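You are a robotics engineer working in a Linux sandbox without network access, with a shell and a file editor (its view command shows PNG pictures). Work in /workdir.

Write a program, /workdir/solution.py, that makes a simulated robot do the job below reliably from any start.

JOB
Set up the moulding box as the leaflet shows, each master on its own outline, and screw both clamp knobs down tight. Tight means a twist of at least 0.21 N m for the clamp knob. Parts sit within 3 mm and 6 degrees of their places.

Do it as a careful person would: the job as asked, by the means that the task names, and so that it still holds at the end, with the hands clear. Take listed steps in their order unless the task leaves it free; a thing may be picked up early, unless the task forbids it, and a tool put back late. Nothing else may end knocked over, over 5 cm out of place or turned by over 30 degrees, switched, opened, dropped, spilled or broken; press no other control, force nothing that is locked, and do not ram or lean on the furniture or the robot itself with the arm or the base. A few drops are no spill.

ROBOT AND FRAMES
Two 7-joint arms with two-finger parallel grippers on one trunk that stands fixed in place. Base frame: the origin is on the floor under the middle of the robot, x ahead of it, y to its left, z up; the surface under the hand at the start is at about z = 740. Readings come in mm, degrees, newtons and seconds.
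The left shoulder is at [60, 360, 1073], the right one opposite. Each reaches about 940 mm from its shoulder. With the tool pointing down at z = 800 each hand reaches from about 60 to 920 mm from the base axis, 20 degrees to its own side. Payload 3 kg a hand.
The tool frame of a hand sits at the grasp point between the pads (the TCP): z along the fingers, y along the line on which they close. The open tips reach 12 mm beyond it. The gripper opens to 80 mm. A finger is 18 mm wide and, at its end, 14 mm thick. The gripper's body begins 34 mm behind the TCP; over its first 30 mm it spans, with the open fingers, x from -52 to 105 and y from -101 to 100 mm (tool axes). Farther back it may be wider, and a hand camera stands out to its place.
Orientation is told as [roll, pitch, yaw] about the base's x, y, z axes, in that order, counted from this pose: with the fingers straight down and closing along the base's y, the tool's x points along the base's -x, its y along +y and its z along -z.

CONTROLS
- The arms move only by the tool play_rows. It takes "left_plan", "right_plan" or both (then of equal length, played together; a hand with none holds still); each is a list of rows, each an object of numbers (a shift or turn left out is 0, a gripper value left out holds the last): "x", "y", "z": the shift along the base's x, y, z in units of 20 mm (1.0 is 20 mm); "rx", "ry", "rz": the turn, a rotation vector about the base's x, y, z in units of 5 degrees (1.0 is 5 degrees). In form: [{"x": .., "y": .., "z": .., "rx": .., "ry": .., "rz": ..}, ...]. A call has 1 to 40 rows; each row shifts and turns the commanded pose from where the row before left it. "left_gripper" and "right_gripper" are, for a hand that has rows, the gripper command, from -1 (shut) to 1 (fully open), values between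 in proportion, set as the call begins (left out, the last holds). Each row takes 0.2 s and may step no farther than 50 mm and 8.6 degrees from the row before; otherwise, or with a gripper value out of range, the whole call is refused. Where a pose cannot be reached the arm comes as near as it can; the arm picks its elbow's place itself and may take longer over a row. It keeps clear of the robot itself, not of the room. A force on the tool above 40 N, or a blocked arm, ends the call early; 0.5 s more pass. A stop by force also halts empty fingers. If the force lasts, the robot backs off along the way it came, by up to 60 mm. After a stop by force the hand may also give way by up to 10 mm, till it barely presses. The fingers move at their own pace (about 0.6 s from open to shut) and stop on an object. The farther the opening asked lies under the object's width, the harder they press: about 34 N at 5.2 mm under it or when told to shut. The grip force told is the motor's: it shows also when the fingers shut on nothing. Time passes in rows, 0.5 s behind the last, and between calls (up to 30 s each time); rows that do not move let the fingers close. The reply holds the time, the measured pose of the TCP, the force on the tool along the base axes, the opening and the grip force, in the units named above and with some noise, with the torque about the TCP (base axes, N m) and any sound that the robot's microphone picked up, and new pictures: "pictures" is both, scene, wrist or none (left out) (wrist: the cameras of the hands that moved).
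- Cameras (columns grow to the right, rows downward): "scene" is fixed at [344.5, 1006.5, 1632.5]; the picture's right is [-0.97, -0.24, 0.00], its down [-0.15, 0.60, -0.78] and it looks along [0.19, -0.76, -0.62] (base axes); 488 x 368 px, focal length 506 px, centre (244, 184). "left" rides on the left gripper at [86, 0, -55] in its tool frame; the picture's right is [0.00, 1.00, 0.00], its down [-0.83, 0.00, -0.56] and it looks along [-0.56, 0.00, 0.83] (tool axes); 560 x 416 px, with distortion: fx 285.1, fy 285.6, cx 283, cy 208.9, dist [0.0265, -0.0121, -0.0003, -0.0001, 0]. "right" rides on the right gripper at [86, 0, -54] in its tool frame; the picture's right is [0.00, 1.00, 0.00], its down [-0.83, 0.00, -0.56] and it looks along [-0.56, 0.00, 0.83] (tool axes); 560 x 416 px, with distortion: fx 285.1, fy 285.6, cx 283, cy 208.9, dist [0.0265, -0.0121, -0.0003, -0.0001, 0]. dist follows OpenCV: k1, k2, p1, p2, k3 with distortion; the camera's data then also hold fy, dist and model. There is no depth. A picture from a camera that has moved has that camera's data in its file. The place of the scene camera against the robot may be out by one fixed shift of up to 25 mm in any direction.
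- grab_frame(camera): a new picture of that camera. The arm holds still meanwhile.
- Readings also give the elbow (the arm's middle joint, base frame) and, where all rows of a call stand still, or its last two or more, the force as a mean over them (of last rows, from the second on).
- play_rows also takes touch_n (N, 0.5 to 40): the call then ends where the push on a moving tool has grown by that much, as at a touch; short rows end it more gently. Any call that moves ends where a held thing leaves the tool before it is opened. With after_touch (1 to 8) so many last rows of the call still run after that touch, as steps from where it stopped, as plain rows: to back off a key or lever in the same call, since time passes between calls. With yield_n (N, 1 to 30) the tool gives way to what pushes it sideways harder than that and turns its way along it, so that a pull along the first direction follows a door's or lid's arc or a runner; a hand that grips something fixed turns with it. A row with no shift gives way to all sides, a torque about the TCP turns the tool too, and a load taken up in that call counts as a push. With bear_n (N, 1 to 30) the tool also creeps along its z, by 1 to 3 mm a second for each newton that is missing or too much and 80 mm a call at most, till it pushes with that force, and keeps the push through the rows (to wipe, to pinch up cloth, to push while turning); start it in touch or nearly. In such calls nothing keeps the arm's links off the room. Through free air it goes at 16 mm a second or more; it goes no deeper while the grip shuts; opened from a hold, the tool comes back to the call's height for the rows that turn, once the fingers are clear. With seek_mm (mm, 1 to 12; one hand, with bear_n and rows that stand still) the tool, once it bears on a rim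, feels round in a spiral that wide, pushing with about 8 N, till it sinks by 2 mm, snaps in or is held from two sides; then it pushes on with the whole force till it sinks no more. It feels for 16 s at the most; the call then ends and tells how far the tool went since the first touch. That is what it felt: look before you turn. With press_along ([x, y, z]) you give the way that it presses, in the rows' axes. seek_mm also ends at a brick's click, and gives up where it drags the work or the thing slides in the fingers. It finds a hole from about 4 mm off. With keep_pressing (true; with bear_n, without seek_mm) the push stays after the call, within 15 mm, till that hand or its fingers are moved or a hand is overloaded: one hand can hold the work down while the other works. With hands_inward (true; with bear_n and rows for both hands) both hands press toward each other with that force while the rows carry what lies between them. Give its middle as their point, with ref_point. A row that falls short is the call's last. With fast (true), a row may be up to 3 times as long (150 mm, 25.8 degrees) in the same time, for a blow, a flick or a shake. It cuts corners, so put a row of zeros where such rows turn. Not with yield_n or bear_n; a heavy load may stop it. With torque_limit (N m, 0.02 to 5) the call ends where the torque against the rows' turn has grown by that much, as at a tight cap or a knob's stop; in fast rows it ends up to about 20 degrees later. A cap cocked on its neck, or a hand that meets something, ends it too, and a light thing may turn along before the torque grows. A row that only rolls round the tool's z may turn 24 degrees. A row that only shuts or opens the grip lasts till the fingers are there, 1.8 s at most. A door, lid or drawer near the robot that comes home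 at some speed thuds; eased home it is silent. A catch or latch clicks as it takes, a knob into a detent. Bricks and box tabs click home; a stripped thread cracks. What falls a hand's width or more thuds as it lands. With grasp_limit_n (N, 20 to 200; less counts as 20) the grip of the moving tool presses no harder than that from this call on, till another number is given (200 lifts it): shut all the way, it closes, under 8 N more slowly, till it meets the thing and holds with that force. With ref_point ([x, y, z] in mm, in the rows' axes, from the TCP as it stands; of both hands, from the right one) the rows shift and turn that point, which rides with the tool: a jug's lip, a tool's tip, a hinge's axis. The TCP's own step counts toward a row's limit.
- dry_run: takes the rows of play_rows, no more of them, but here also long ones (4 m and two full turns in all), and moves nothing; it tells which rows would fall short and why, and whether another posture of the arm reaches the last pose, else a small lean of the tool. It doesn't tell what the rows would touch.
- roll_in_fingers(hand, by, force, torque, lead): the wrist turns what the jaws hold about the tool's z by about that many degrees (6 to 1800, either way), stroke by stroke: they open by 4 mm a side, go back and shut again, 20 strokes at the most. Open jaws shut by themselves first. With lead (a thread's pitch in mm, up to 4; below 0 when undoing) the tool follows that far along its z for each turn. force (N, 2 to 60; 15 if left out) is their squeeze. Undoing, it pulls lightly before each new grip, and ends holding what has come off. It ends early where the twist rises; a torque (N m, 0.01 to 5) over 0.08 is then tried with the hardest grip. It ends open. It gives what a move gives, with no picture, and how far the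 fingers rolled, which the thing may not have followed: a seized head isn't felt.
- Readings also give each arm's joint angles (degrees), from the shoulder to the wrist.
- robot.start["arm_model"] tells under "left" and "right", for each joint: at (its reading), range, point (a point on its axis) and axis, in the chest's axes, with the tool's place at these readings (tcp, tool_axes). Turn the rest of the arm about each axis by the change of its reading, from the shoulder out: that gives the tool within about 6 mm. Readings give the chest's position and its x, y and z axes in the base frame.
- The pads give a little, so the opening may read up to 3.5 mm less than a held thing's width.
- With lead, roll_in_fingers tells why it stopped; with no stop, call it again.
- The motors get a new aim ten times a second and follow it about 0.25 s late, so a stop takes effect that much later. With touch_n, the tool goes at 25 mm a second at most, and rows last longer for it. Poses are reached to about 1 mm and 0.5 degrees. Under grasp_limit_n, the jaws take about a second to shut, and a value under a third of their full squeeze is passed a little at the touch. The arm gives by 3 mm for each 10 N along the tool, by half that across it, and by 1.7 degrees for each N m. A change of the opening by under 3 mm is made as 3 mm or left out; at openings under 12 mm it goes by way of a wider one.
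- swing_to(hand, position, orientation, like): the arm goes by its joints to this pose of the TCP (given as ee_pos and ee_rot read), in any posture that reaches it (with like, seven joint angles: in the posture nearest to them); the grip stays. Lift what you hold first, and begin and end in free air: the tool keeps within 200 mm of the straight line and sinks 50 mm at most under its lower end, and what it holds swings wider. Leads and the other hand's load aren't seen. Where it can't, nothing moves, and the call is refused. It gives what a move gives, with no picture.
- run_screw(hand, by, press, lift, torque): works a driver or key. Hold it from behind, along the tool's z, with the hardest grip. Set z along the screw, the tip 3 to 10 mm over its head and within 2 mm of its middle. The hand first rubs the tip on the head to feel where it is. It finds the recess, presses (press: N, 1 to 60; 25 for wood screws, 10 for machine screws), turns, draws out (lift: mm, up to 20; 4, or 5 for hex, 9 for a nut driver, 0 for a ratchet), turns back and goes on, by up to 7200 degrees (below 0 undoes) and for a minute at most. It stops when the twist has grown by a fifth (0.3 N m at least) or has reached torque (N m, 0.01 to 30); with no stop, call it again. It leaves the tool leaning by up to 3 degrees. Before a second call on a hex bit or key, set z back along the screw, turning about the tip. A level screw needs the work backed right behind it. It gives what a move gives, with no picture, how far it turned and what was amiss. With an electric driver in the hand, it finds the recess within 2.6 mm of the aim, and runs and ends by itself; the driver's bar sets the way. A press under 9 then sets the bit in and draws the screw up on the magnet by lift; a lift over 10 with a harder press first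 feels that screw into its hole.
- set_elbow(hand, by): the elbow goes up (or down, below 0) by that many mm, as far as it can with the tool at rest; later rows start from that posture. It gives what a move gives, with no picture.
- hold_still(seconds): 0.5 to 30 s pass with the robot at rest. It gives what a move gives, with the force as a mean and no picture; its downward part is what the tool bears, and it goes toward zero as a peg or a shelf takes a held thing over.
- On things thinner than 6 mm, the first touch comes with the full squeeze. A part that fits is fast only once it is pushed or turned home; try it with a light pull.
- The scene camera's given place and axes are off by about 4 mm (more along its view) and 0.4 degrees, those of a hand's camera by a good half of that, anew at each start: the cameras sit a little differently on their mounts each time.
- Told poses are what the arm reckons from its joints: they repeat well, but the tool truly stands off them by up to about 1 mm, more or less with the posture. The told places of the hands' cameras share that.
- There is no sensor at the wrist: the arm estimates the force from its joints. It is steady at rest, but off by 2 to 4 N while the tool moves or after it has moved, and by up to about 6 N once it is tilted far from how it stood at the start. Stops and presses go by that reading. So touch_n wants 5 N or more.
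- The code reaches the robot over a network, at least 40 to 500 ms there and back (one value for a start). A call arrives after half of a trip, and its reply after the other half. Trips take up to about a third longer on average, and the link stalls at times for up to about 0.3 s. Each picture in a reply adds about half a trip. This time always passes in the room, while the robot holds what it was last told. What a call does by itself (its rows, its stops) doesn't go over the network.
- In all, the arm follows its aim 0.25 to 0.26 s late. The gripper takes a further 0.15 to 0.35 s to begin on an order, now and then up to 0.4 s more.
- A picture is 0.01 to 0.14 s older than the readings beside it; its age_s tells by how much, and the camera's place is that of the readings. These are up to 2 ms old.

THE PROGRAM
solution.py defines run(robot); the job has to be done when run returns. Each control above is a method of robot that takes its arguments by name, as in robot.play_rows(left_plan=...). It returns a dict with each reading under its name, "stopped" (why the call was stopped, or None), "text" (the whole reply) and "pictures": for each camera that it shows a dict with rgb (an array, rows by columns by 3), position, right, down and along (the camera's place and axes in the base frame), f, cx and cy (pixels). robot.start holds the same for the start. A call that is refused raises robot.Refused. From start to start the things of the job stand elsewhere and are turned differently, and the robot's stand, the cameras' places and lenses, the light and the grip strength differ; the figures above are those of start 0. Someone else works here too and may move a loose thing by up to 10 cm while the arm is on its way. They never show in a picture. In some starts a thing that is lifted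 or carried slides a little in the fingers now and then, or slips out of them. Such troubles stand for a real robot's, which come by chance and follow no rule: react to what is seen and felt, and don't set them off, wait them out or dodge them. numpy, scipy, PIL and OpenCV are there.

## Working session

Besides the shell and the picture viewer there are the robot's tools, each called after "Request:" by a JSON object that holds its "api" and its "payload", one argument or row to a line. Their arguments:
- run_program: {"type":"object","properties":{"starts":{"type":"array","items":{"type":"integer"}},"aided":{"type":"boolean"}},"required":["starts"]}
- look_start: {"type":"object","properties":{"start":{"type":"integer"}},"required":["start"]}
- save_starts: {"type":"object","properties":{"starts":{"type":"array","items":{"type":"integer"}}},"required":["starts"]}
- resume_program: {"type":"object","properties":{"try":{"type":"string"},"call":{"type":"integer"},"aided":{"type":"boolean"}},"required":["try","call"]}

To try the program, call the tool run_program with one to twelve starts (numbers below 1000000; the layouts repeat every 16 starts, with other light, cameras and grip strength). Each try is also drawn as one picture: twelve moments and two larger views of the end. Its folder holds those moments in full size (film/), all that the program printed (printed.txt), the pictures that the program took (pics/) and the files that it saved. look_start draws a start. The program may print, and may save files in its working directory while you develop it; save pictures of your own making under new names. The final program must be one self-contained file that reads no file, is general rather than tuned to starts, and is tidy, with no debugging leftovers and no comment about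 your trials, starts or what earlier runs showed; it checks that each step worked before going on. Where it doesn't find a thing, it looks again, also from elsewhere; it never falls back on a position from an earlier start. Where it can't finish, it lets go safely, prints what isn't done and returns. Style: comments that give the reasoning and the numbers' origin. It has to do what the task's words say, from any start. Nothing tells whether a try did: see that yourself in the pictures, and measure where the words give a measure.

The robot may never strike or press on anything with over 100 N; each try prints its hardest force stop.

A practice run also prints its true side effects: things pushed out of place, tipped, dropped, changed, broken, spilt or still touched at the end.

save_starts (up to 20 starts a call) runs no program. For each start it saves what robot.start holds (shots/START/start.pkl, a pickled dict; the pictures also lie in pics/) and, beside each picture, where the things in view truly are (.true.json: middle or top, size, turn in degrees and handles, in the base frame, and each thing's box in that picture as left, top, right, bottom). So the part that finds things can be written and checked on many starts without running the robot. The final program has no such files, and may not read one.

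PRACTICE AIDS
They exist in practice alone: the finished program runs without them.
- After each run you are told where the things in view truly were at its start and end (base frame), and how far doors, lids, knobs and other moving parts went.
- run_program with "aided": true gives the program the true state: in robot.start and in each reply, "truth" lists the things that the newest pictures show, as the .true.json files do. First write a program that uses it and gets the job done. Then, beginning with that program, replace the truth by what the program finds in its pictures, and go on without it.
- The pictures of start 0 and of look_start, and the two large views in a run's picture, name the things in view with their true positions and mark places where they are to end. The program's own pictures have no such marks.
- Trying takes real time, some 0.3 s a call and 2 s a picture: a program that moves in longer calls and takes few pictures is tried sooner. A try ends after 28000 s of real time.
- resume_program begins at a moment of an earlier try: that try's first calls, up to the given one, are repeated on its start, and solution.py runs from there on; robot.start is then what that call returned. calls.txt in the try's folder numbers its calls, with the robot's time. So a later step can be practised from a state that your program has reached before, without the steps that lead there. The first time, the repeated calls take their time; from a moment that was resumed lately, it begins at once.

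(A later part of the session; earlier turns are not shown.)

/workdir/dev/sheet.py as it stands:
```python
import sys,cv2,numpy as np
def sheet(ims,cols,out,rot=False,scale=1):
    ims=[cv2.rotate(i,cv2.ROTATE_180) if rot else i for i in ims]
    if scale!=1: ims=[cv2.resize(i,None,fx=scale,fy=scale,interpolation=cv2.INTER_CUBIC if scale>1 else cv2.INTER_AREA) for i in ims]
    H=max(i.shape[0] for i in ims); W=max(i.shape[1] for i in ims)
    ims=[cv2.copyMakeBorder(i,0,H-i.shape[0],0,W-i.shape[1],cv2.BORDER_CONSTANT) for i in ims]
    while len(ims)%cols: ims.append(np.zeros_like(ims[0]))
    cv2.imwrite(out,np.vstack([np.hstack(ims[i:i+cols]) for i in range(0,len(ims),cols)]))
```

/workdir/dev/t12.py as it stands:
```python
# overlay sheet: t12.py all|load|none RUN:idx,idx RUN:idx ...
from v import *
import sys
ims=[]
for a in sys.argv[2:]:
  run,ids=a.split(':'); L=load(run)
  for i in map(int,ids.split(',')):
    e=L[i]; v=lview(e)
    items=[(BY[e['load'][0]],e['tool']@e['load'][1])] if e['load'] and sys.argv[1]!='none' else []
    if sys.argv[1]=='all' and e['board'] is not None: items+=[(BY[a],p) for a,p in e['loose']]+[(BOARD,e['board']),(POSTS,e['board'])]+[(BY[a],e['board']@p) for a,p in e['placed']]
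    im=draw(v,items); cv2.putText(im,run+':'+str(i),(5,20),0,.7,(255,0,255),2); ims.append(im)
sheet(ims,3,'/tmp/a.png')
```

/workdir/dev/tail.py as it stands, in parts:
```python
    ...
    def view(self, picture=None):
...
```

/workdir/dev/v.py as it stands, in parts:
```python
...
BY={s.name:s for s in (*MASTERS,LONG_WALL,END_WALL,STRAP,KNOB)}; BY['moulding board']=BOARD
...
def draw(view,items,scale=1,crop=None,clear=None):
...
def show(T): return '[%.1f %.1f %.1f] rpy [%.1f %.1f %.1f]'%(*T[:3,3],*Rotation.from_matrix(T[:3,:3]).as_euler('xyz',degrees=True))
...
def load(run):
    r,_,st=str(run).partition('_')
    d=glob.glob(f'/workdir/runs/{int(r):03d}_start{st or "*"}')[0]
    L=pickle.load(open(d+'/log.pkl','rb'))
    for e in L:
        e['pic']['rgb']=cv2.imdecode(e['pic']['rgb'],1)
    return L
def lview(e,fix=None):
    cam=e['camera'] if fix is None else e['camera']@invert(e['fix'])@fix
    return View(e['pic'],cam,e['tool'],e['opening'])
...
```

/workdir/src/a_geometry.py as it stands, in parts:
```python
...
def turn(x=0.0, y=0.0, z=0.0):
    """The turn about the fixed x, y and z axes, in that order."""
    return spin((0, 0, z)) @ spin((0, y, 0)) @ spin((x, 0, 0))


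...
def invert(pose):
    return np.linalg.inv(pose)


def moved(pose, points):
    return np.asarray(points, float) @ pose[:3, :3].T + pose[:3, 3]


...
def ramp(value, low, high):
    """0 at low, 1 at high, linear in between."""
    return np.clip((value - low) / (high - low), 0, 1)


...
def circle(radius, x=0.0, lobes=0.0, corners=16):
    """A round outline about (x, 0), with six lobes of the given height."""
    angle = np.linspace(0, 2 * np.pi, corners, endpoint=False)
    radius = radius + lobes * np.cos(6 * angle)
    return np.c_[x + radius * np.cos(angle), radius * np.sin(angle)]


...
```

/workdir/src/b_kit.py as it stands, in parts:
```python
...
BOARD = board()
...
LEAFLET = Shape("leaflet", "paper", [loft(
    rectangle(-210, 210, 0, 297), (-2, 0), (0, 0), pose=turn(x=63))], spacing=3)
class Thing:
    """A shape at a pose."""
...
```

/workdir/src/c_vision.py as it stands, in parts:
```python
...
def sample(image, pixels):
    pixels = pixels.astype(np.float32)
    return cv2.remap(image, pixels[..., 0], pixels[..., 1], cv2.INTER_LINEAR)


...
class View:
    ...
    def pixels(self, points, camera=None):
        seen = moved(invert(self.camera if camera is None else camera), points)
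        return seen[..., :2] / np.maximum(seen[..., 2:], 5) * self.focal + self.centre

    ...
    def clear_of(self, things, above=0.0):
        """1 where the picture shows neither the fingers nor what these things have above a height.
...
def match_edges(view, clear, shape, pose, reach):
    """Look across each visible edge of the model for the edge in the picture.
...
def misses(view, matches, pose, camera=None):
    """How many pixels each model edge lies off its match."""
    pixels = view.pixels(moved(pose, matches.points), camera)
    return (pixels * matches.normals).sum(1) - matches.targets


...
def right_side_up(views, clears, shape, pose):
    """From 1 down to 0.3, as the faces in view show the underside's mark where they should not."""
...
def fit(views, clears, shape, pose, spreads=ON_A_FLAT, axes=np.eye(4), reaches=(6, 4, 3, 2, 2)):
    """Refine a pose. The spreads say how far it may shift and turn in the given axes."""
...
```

View /tmp/a.png

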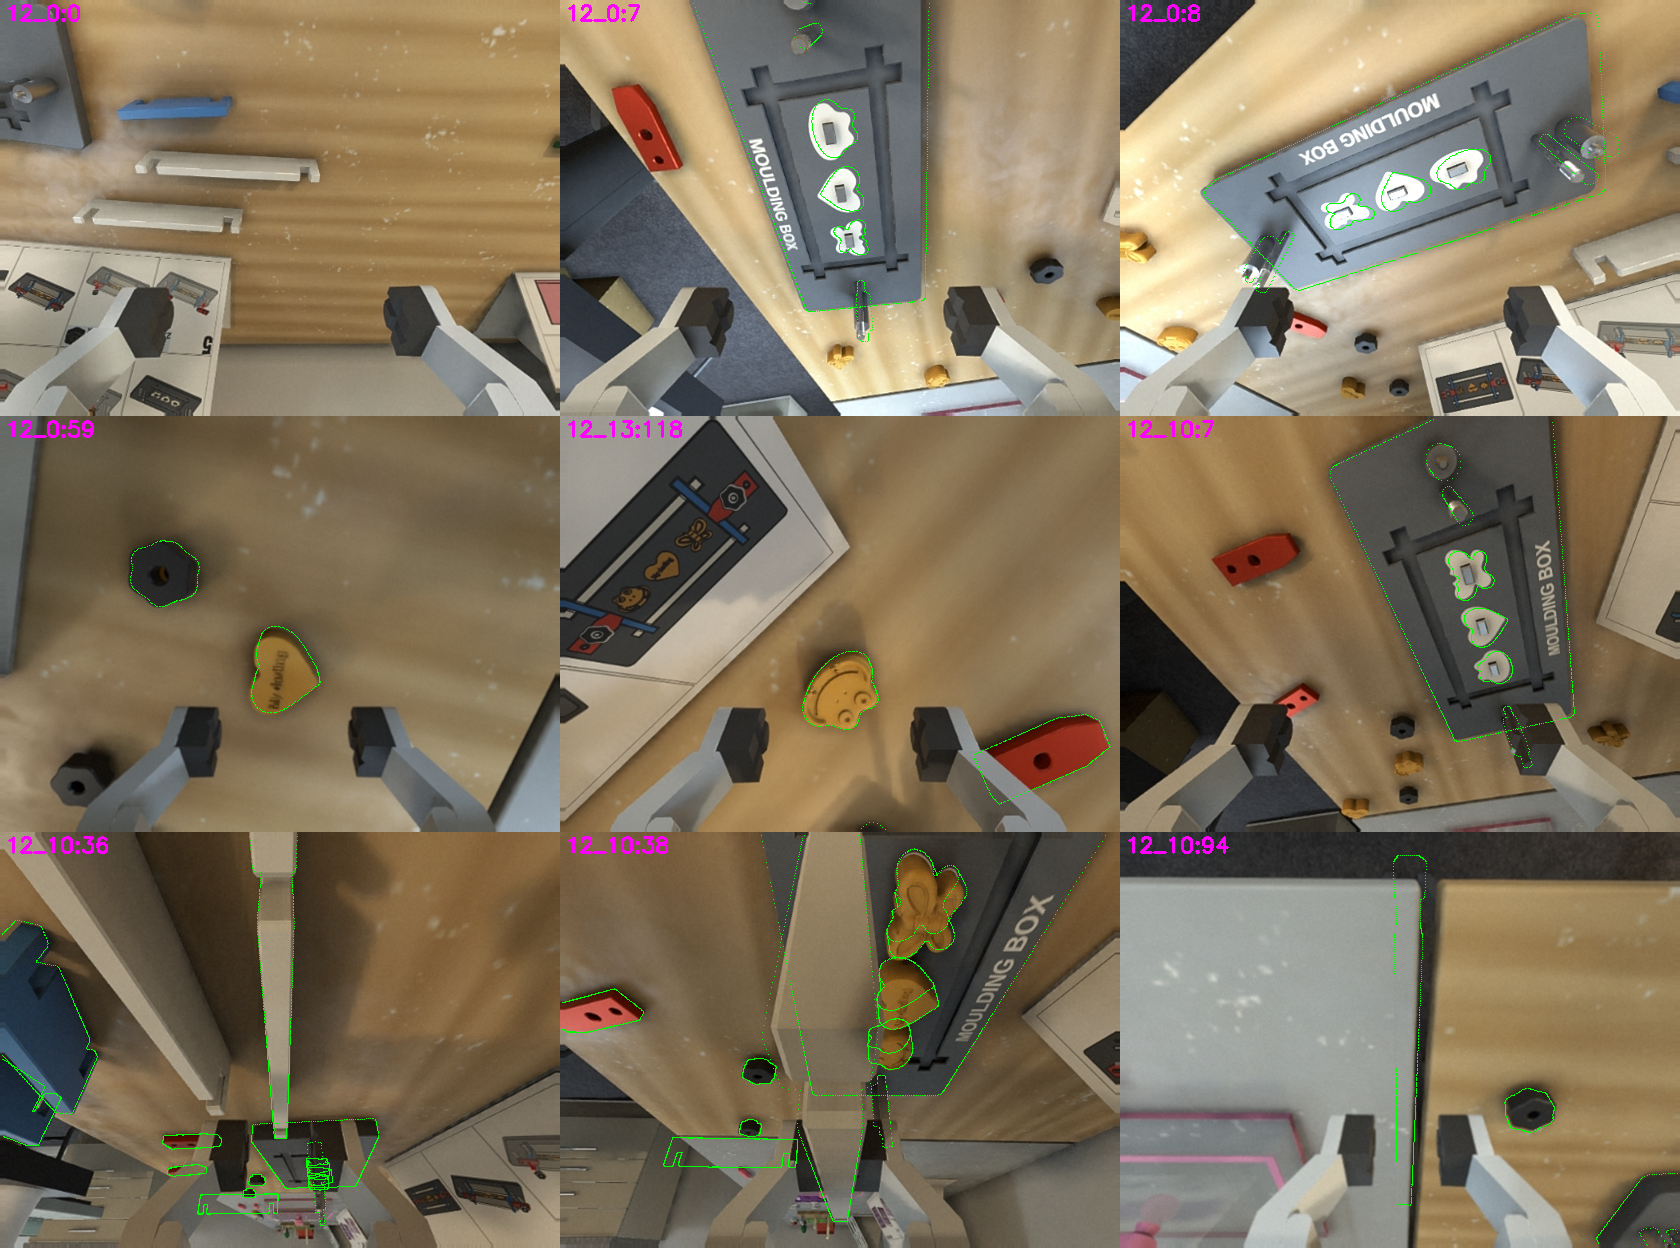

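```bash
cd /workdir/dev && cat > t23.py <<'E'
from v import *
np.set_printoptions(suppress=True,precision=2,linewidth=200)
def terms(view,clear,shape,pose):
    m=match_edges(view,clear,shape,pose,3)
    ag=(m.sizes*m.strengths*ramp(np.abs(misses(view,m,pose)),2.2,.8)).sum()/(m.sizes.sum()+20)
    mask=view.mask(Thing(shape,pose).solids)*clear
    return np.array([ag,(mask*view.colours[shape.colour]).sum()/(mask.sum()+1),right_side_up([view],[clear],shape,pose) if shape.underside else 1])
if __name__=='__main__':
  for run,i,name in(('12_0',59,'heart master'),('12_13',118,'frog master'),('12_10',36,'long wall'),('12_6',19,'heart master'),('12_6',58,'load'),('12_10',38,'load'),('12_6',33,'load')):
    e=load(run)[i]; v=lview(e); c=v.clear_of([])
    for a,p in ([(e['load'][0],e['tool']@e['load'][1])] if name=='load' else e['loose']+[(a,e['board']@p) for a,p in e['placed']]):
        if name in (a,'load'):
            f=fit([v],[c],BY[a],p,(3,3,1,1,1,3)); print(run,i,a,f[1:],terms(v,c,BY[a],f.pose))
  L=load('12_0'); print(show(L[10]['leaflet'])); L=load('12_10'); print(show(L[10]['leaflet']))
  ims=[]
  for run,i,col in (('12_0',0,'white'),('12_0',8,'white'),('12_10',36,'white'),('12_10',38,'white'),('12_6',58,'black'),('12_6',33,'white')):
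    e=load(run)[i]; v=lview(e); ims+=[draw(v,[(LEAFLET,load(run)[12]['leaflet'])]),cv2.cvtColor((v.colours[col]*255).astype(np.uint8),cv2.COLOR_GRAY2BGR)]
  sheet(ims,4,'/tmp/a.png')
E
python3 t23.py
```

```text
12_0 59 heart master (0.4014513958429858, 1.0) [0.75 0.98 0.54]
12_13 118 frog master (0.2522096657921531, 1.0) [0.8  0.99 0.31]
12_10 36 long wall (0.2641903928335301, np.float64(0.927717686699687)) [0.26 0.84 1.  ]
12_10 36 long wall (0.5331284485292349, np.float64(0.8047063148766497)) [0.89 0.5  1.  ]
12_6 19 heart master (0.28858105531038797, 1.0) [0.92 0.94 0.31]
12_6 58 clamp knob (0.37316562308364404, np.float64(0.5968640140197341)) [0.37 0.85 1.  ]
12_10 38 long wall (0.0, np.float64(0.7981260649144567)) [0.27 0.09 1.  ]
12_6 33 long wall (0.4374051762903529, np.float64(0.6394027485259581)) [0.74 0.5  1.  ]
[873.7 86.5 740.0] rpy [-0.0 -0.0 -96.0]
[946.2 53.2 740.0] rpy [-0.0 -0.0 -103.0]
```

View /tmp/a.png

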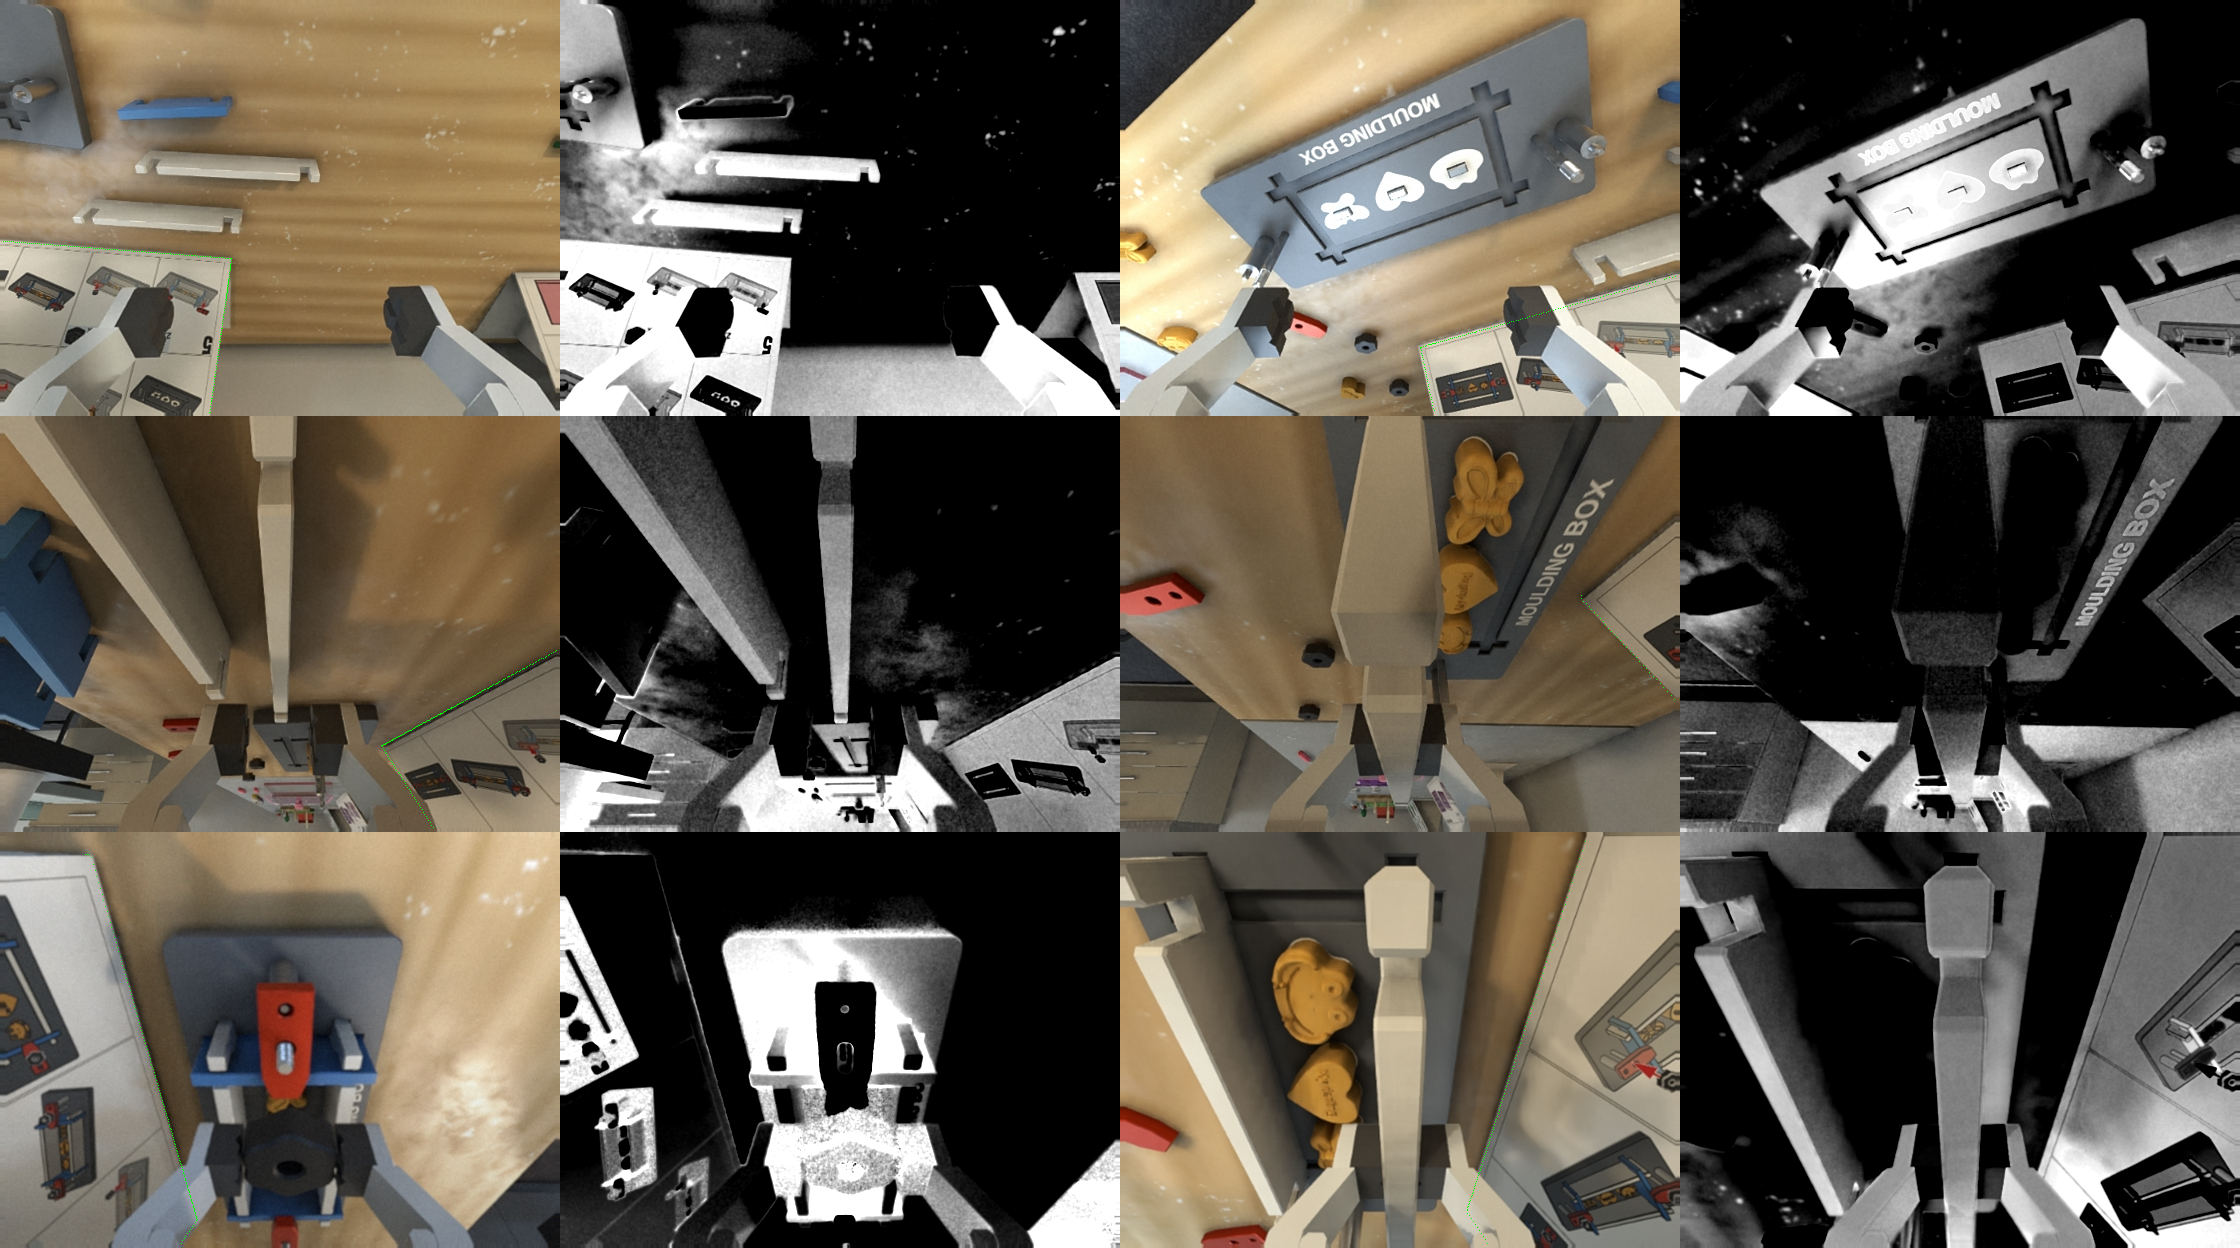

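```bash
cd /workdir/dev && python3 t12.py all 12_6:48,49,52,67,68,69,70,71,34
```

```text
(no output)
```

View /tmp/a.png

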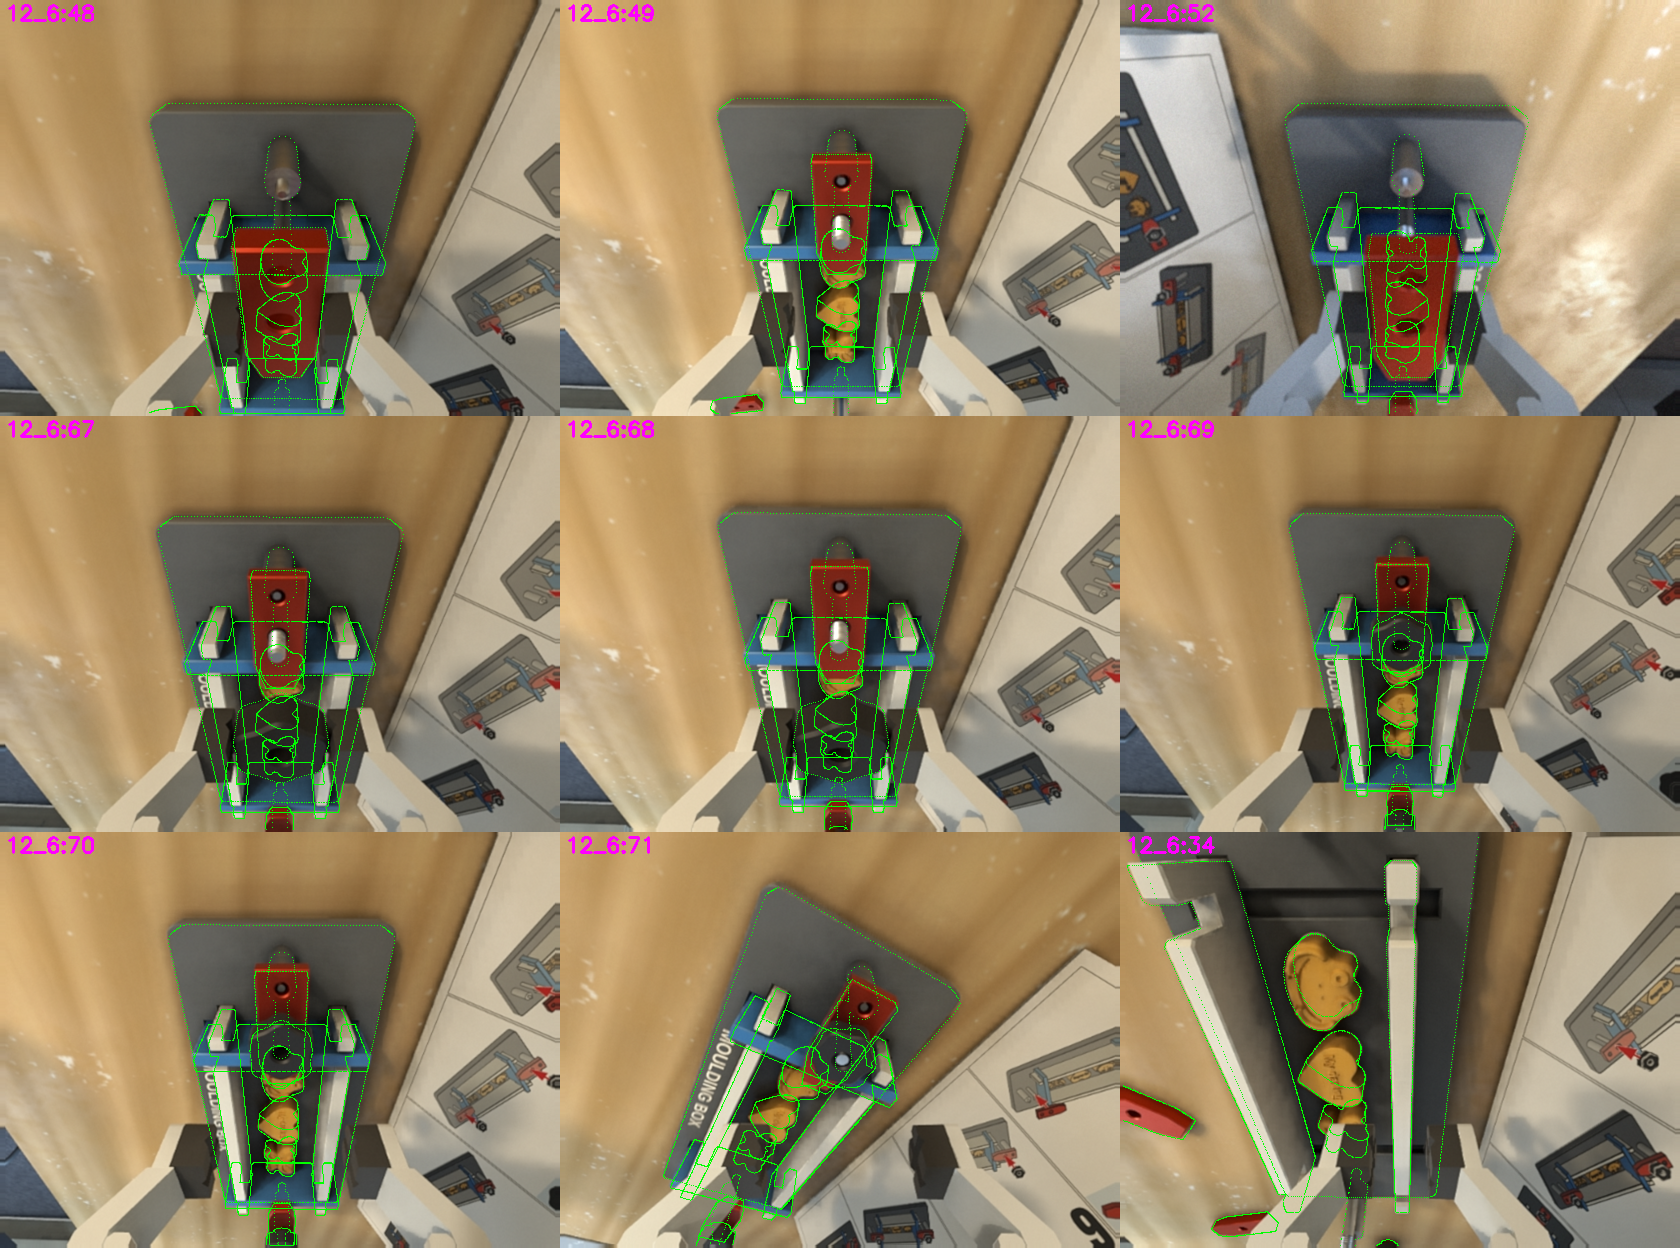

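```bash
cd /workdir/dev && cat > t24.py <<'E'
from v import *
np.set_printoptions(suppress=True,precision=2,linewidth=200)
def ortho(v,P,z,x0,x1,y0,y1,s):
    x,y=np.meshgrid(np.arange(x0,x1,1/s),np.arange(y1,y0,-1/s)); return sample(v.image,v.pixels(moved(P,np.dstack([x,y,np.full(x.shape,z)]))))[:,:,::-1].astype(np.uint8)
ims=[]
for run,i in (('12_6',12),('12_6',18),('12_0',26),('12_10',13),('12_13',12),('12_6',28)):
    L=load(run); e=L[i]; v=lview(e); B=L[i+1]['board']
    sx=1 if moved(invert(B),v.camera[:3,3])[0]>0 else -1; B=B@turn(z=90-90*sx)
    im=np.ascontiguousarray(ortho(v,B,19,40,170,-75,75,5)); im=cv2.convertScaleAbs(im,alpha=1.6)
    def pt(x,y): return (int((x-40)*5),int((75-y)*5))
    for x,y in [(a,b*s) for s in(1,-1) for a,b in((82,33),(82,45),(94,33),(94,45),(106,33),(106,45),(82,56),(94,56),(60,33),(60,45),(82,10),(94,10),(159.5,10),(120,69.5))]: cv2.circle(im,pt(x,y),1,(0,255,0),-1)
    ims.append(im)
sheet(ims,3,'/tmp/a.png')
for run in ('12_6','12_10','12_0','12_13'):
  L=load(run)
  for h in('left','right'):
    R=[]
    for e in L[:95]:
        if e['hand']!=h or e['board'] is None or e['leaflet'] is None: continue
        v=lview(e); x,y=np.meshgrid(np.arange(420,850,5.),np.arange(-400,500,5.))
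        th=[Thing(BY[a],p) for a,p in e['loose']]+[Thing(BOARD,e['board']),Thing(LEAFLET,e['leaflet'])]+[Thing(BY[a],e['board']@p) for a,p in e['placed']]+([Thing(BY[e['load'][0]],e['tool']@e['load'][1])] if e['load'] else [])
        at=v.pixels(np.dstack([x,y,np.full(x.shape,740.)])); ok=sample(v.clear_of(th),at)>.99
        if ok.sum()<50: continue
        lg=np.log(sample(v.image,at)[ok]+4); R.append(np.median(np.c_[lg[:,0]-lg[:,1],lg[:,1]-lg[:,2],lg.mean(1)],0))
    R=np.array(R); print(run,h,len(R),'min',R.min(0),'med',np.median(R,0),'max',R.max(0),'first',R[0])
E
python3 t24.py
```

```text
12_6 left 45 min [0.07 0.23 4.69] med [0.18 0.34 4.94] max [0.23 0.46 5.13] first [0.14 0.29 4.95]
12_6 right 23 min [0.08 0.18 4.77] med [0.13 0.22 5.06] max [0.17 0.3  5.32] first [0.15 0.26 4.99]
12_10 left 69 min [0.1  0.19 4.46] med [0.17 0.3  4.64] max [0.25 0.46 4.76] first [0.19 0.33 4.67]
12_10 right 20 min [0.16 0.33 4.56] med [0.18 0.38 4.7 ] max [0.2  0.41 4.84] first [0.16 0.33 4.84]
12_0 left 30 min [0.06 0.12 4.83] med [0.15 0.28 4.99] max [0.17 0.35 5.23] first [0.1  0.23 5.1 ]
12_0 right 59 min [0.06 0.16 4.48] med [0.11 0.27 4.87] max [0.16 0.32 5.14] first [0.08 0.2  5.01]
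12_13 left 15 min [0.2  0.36 4.62] med [0.21 0.4  4.83] max [0.23 0.46 4.88] first [0.2  0.39 4.82]
12_13 right 76 min [0.18 0.34 4.66] med [0.21 0.4  4.83] max [0.23 0.43 5.  ] first [0.21 0.4  4.76]
```

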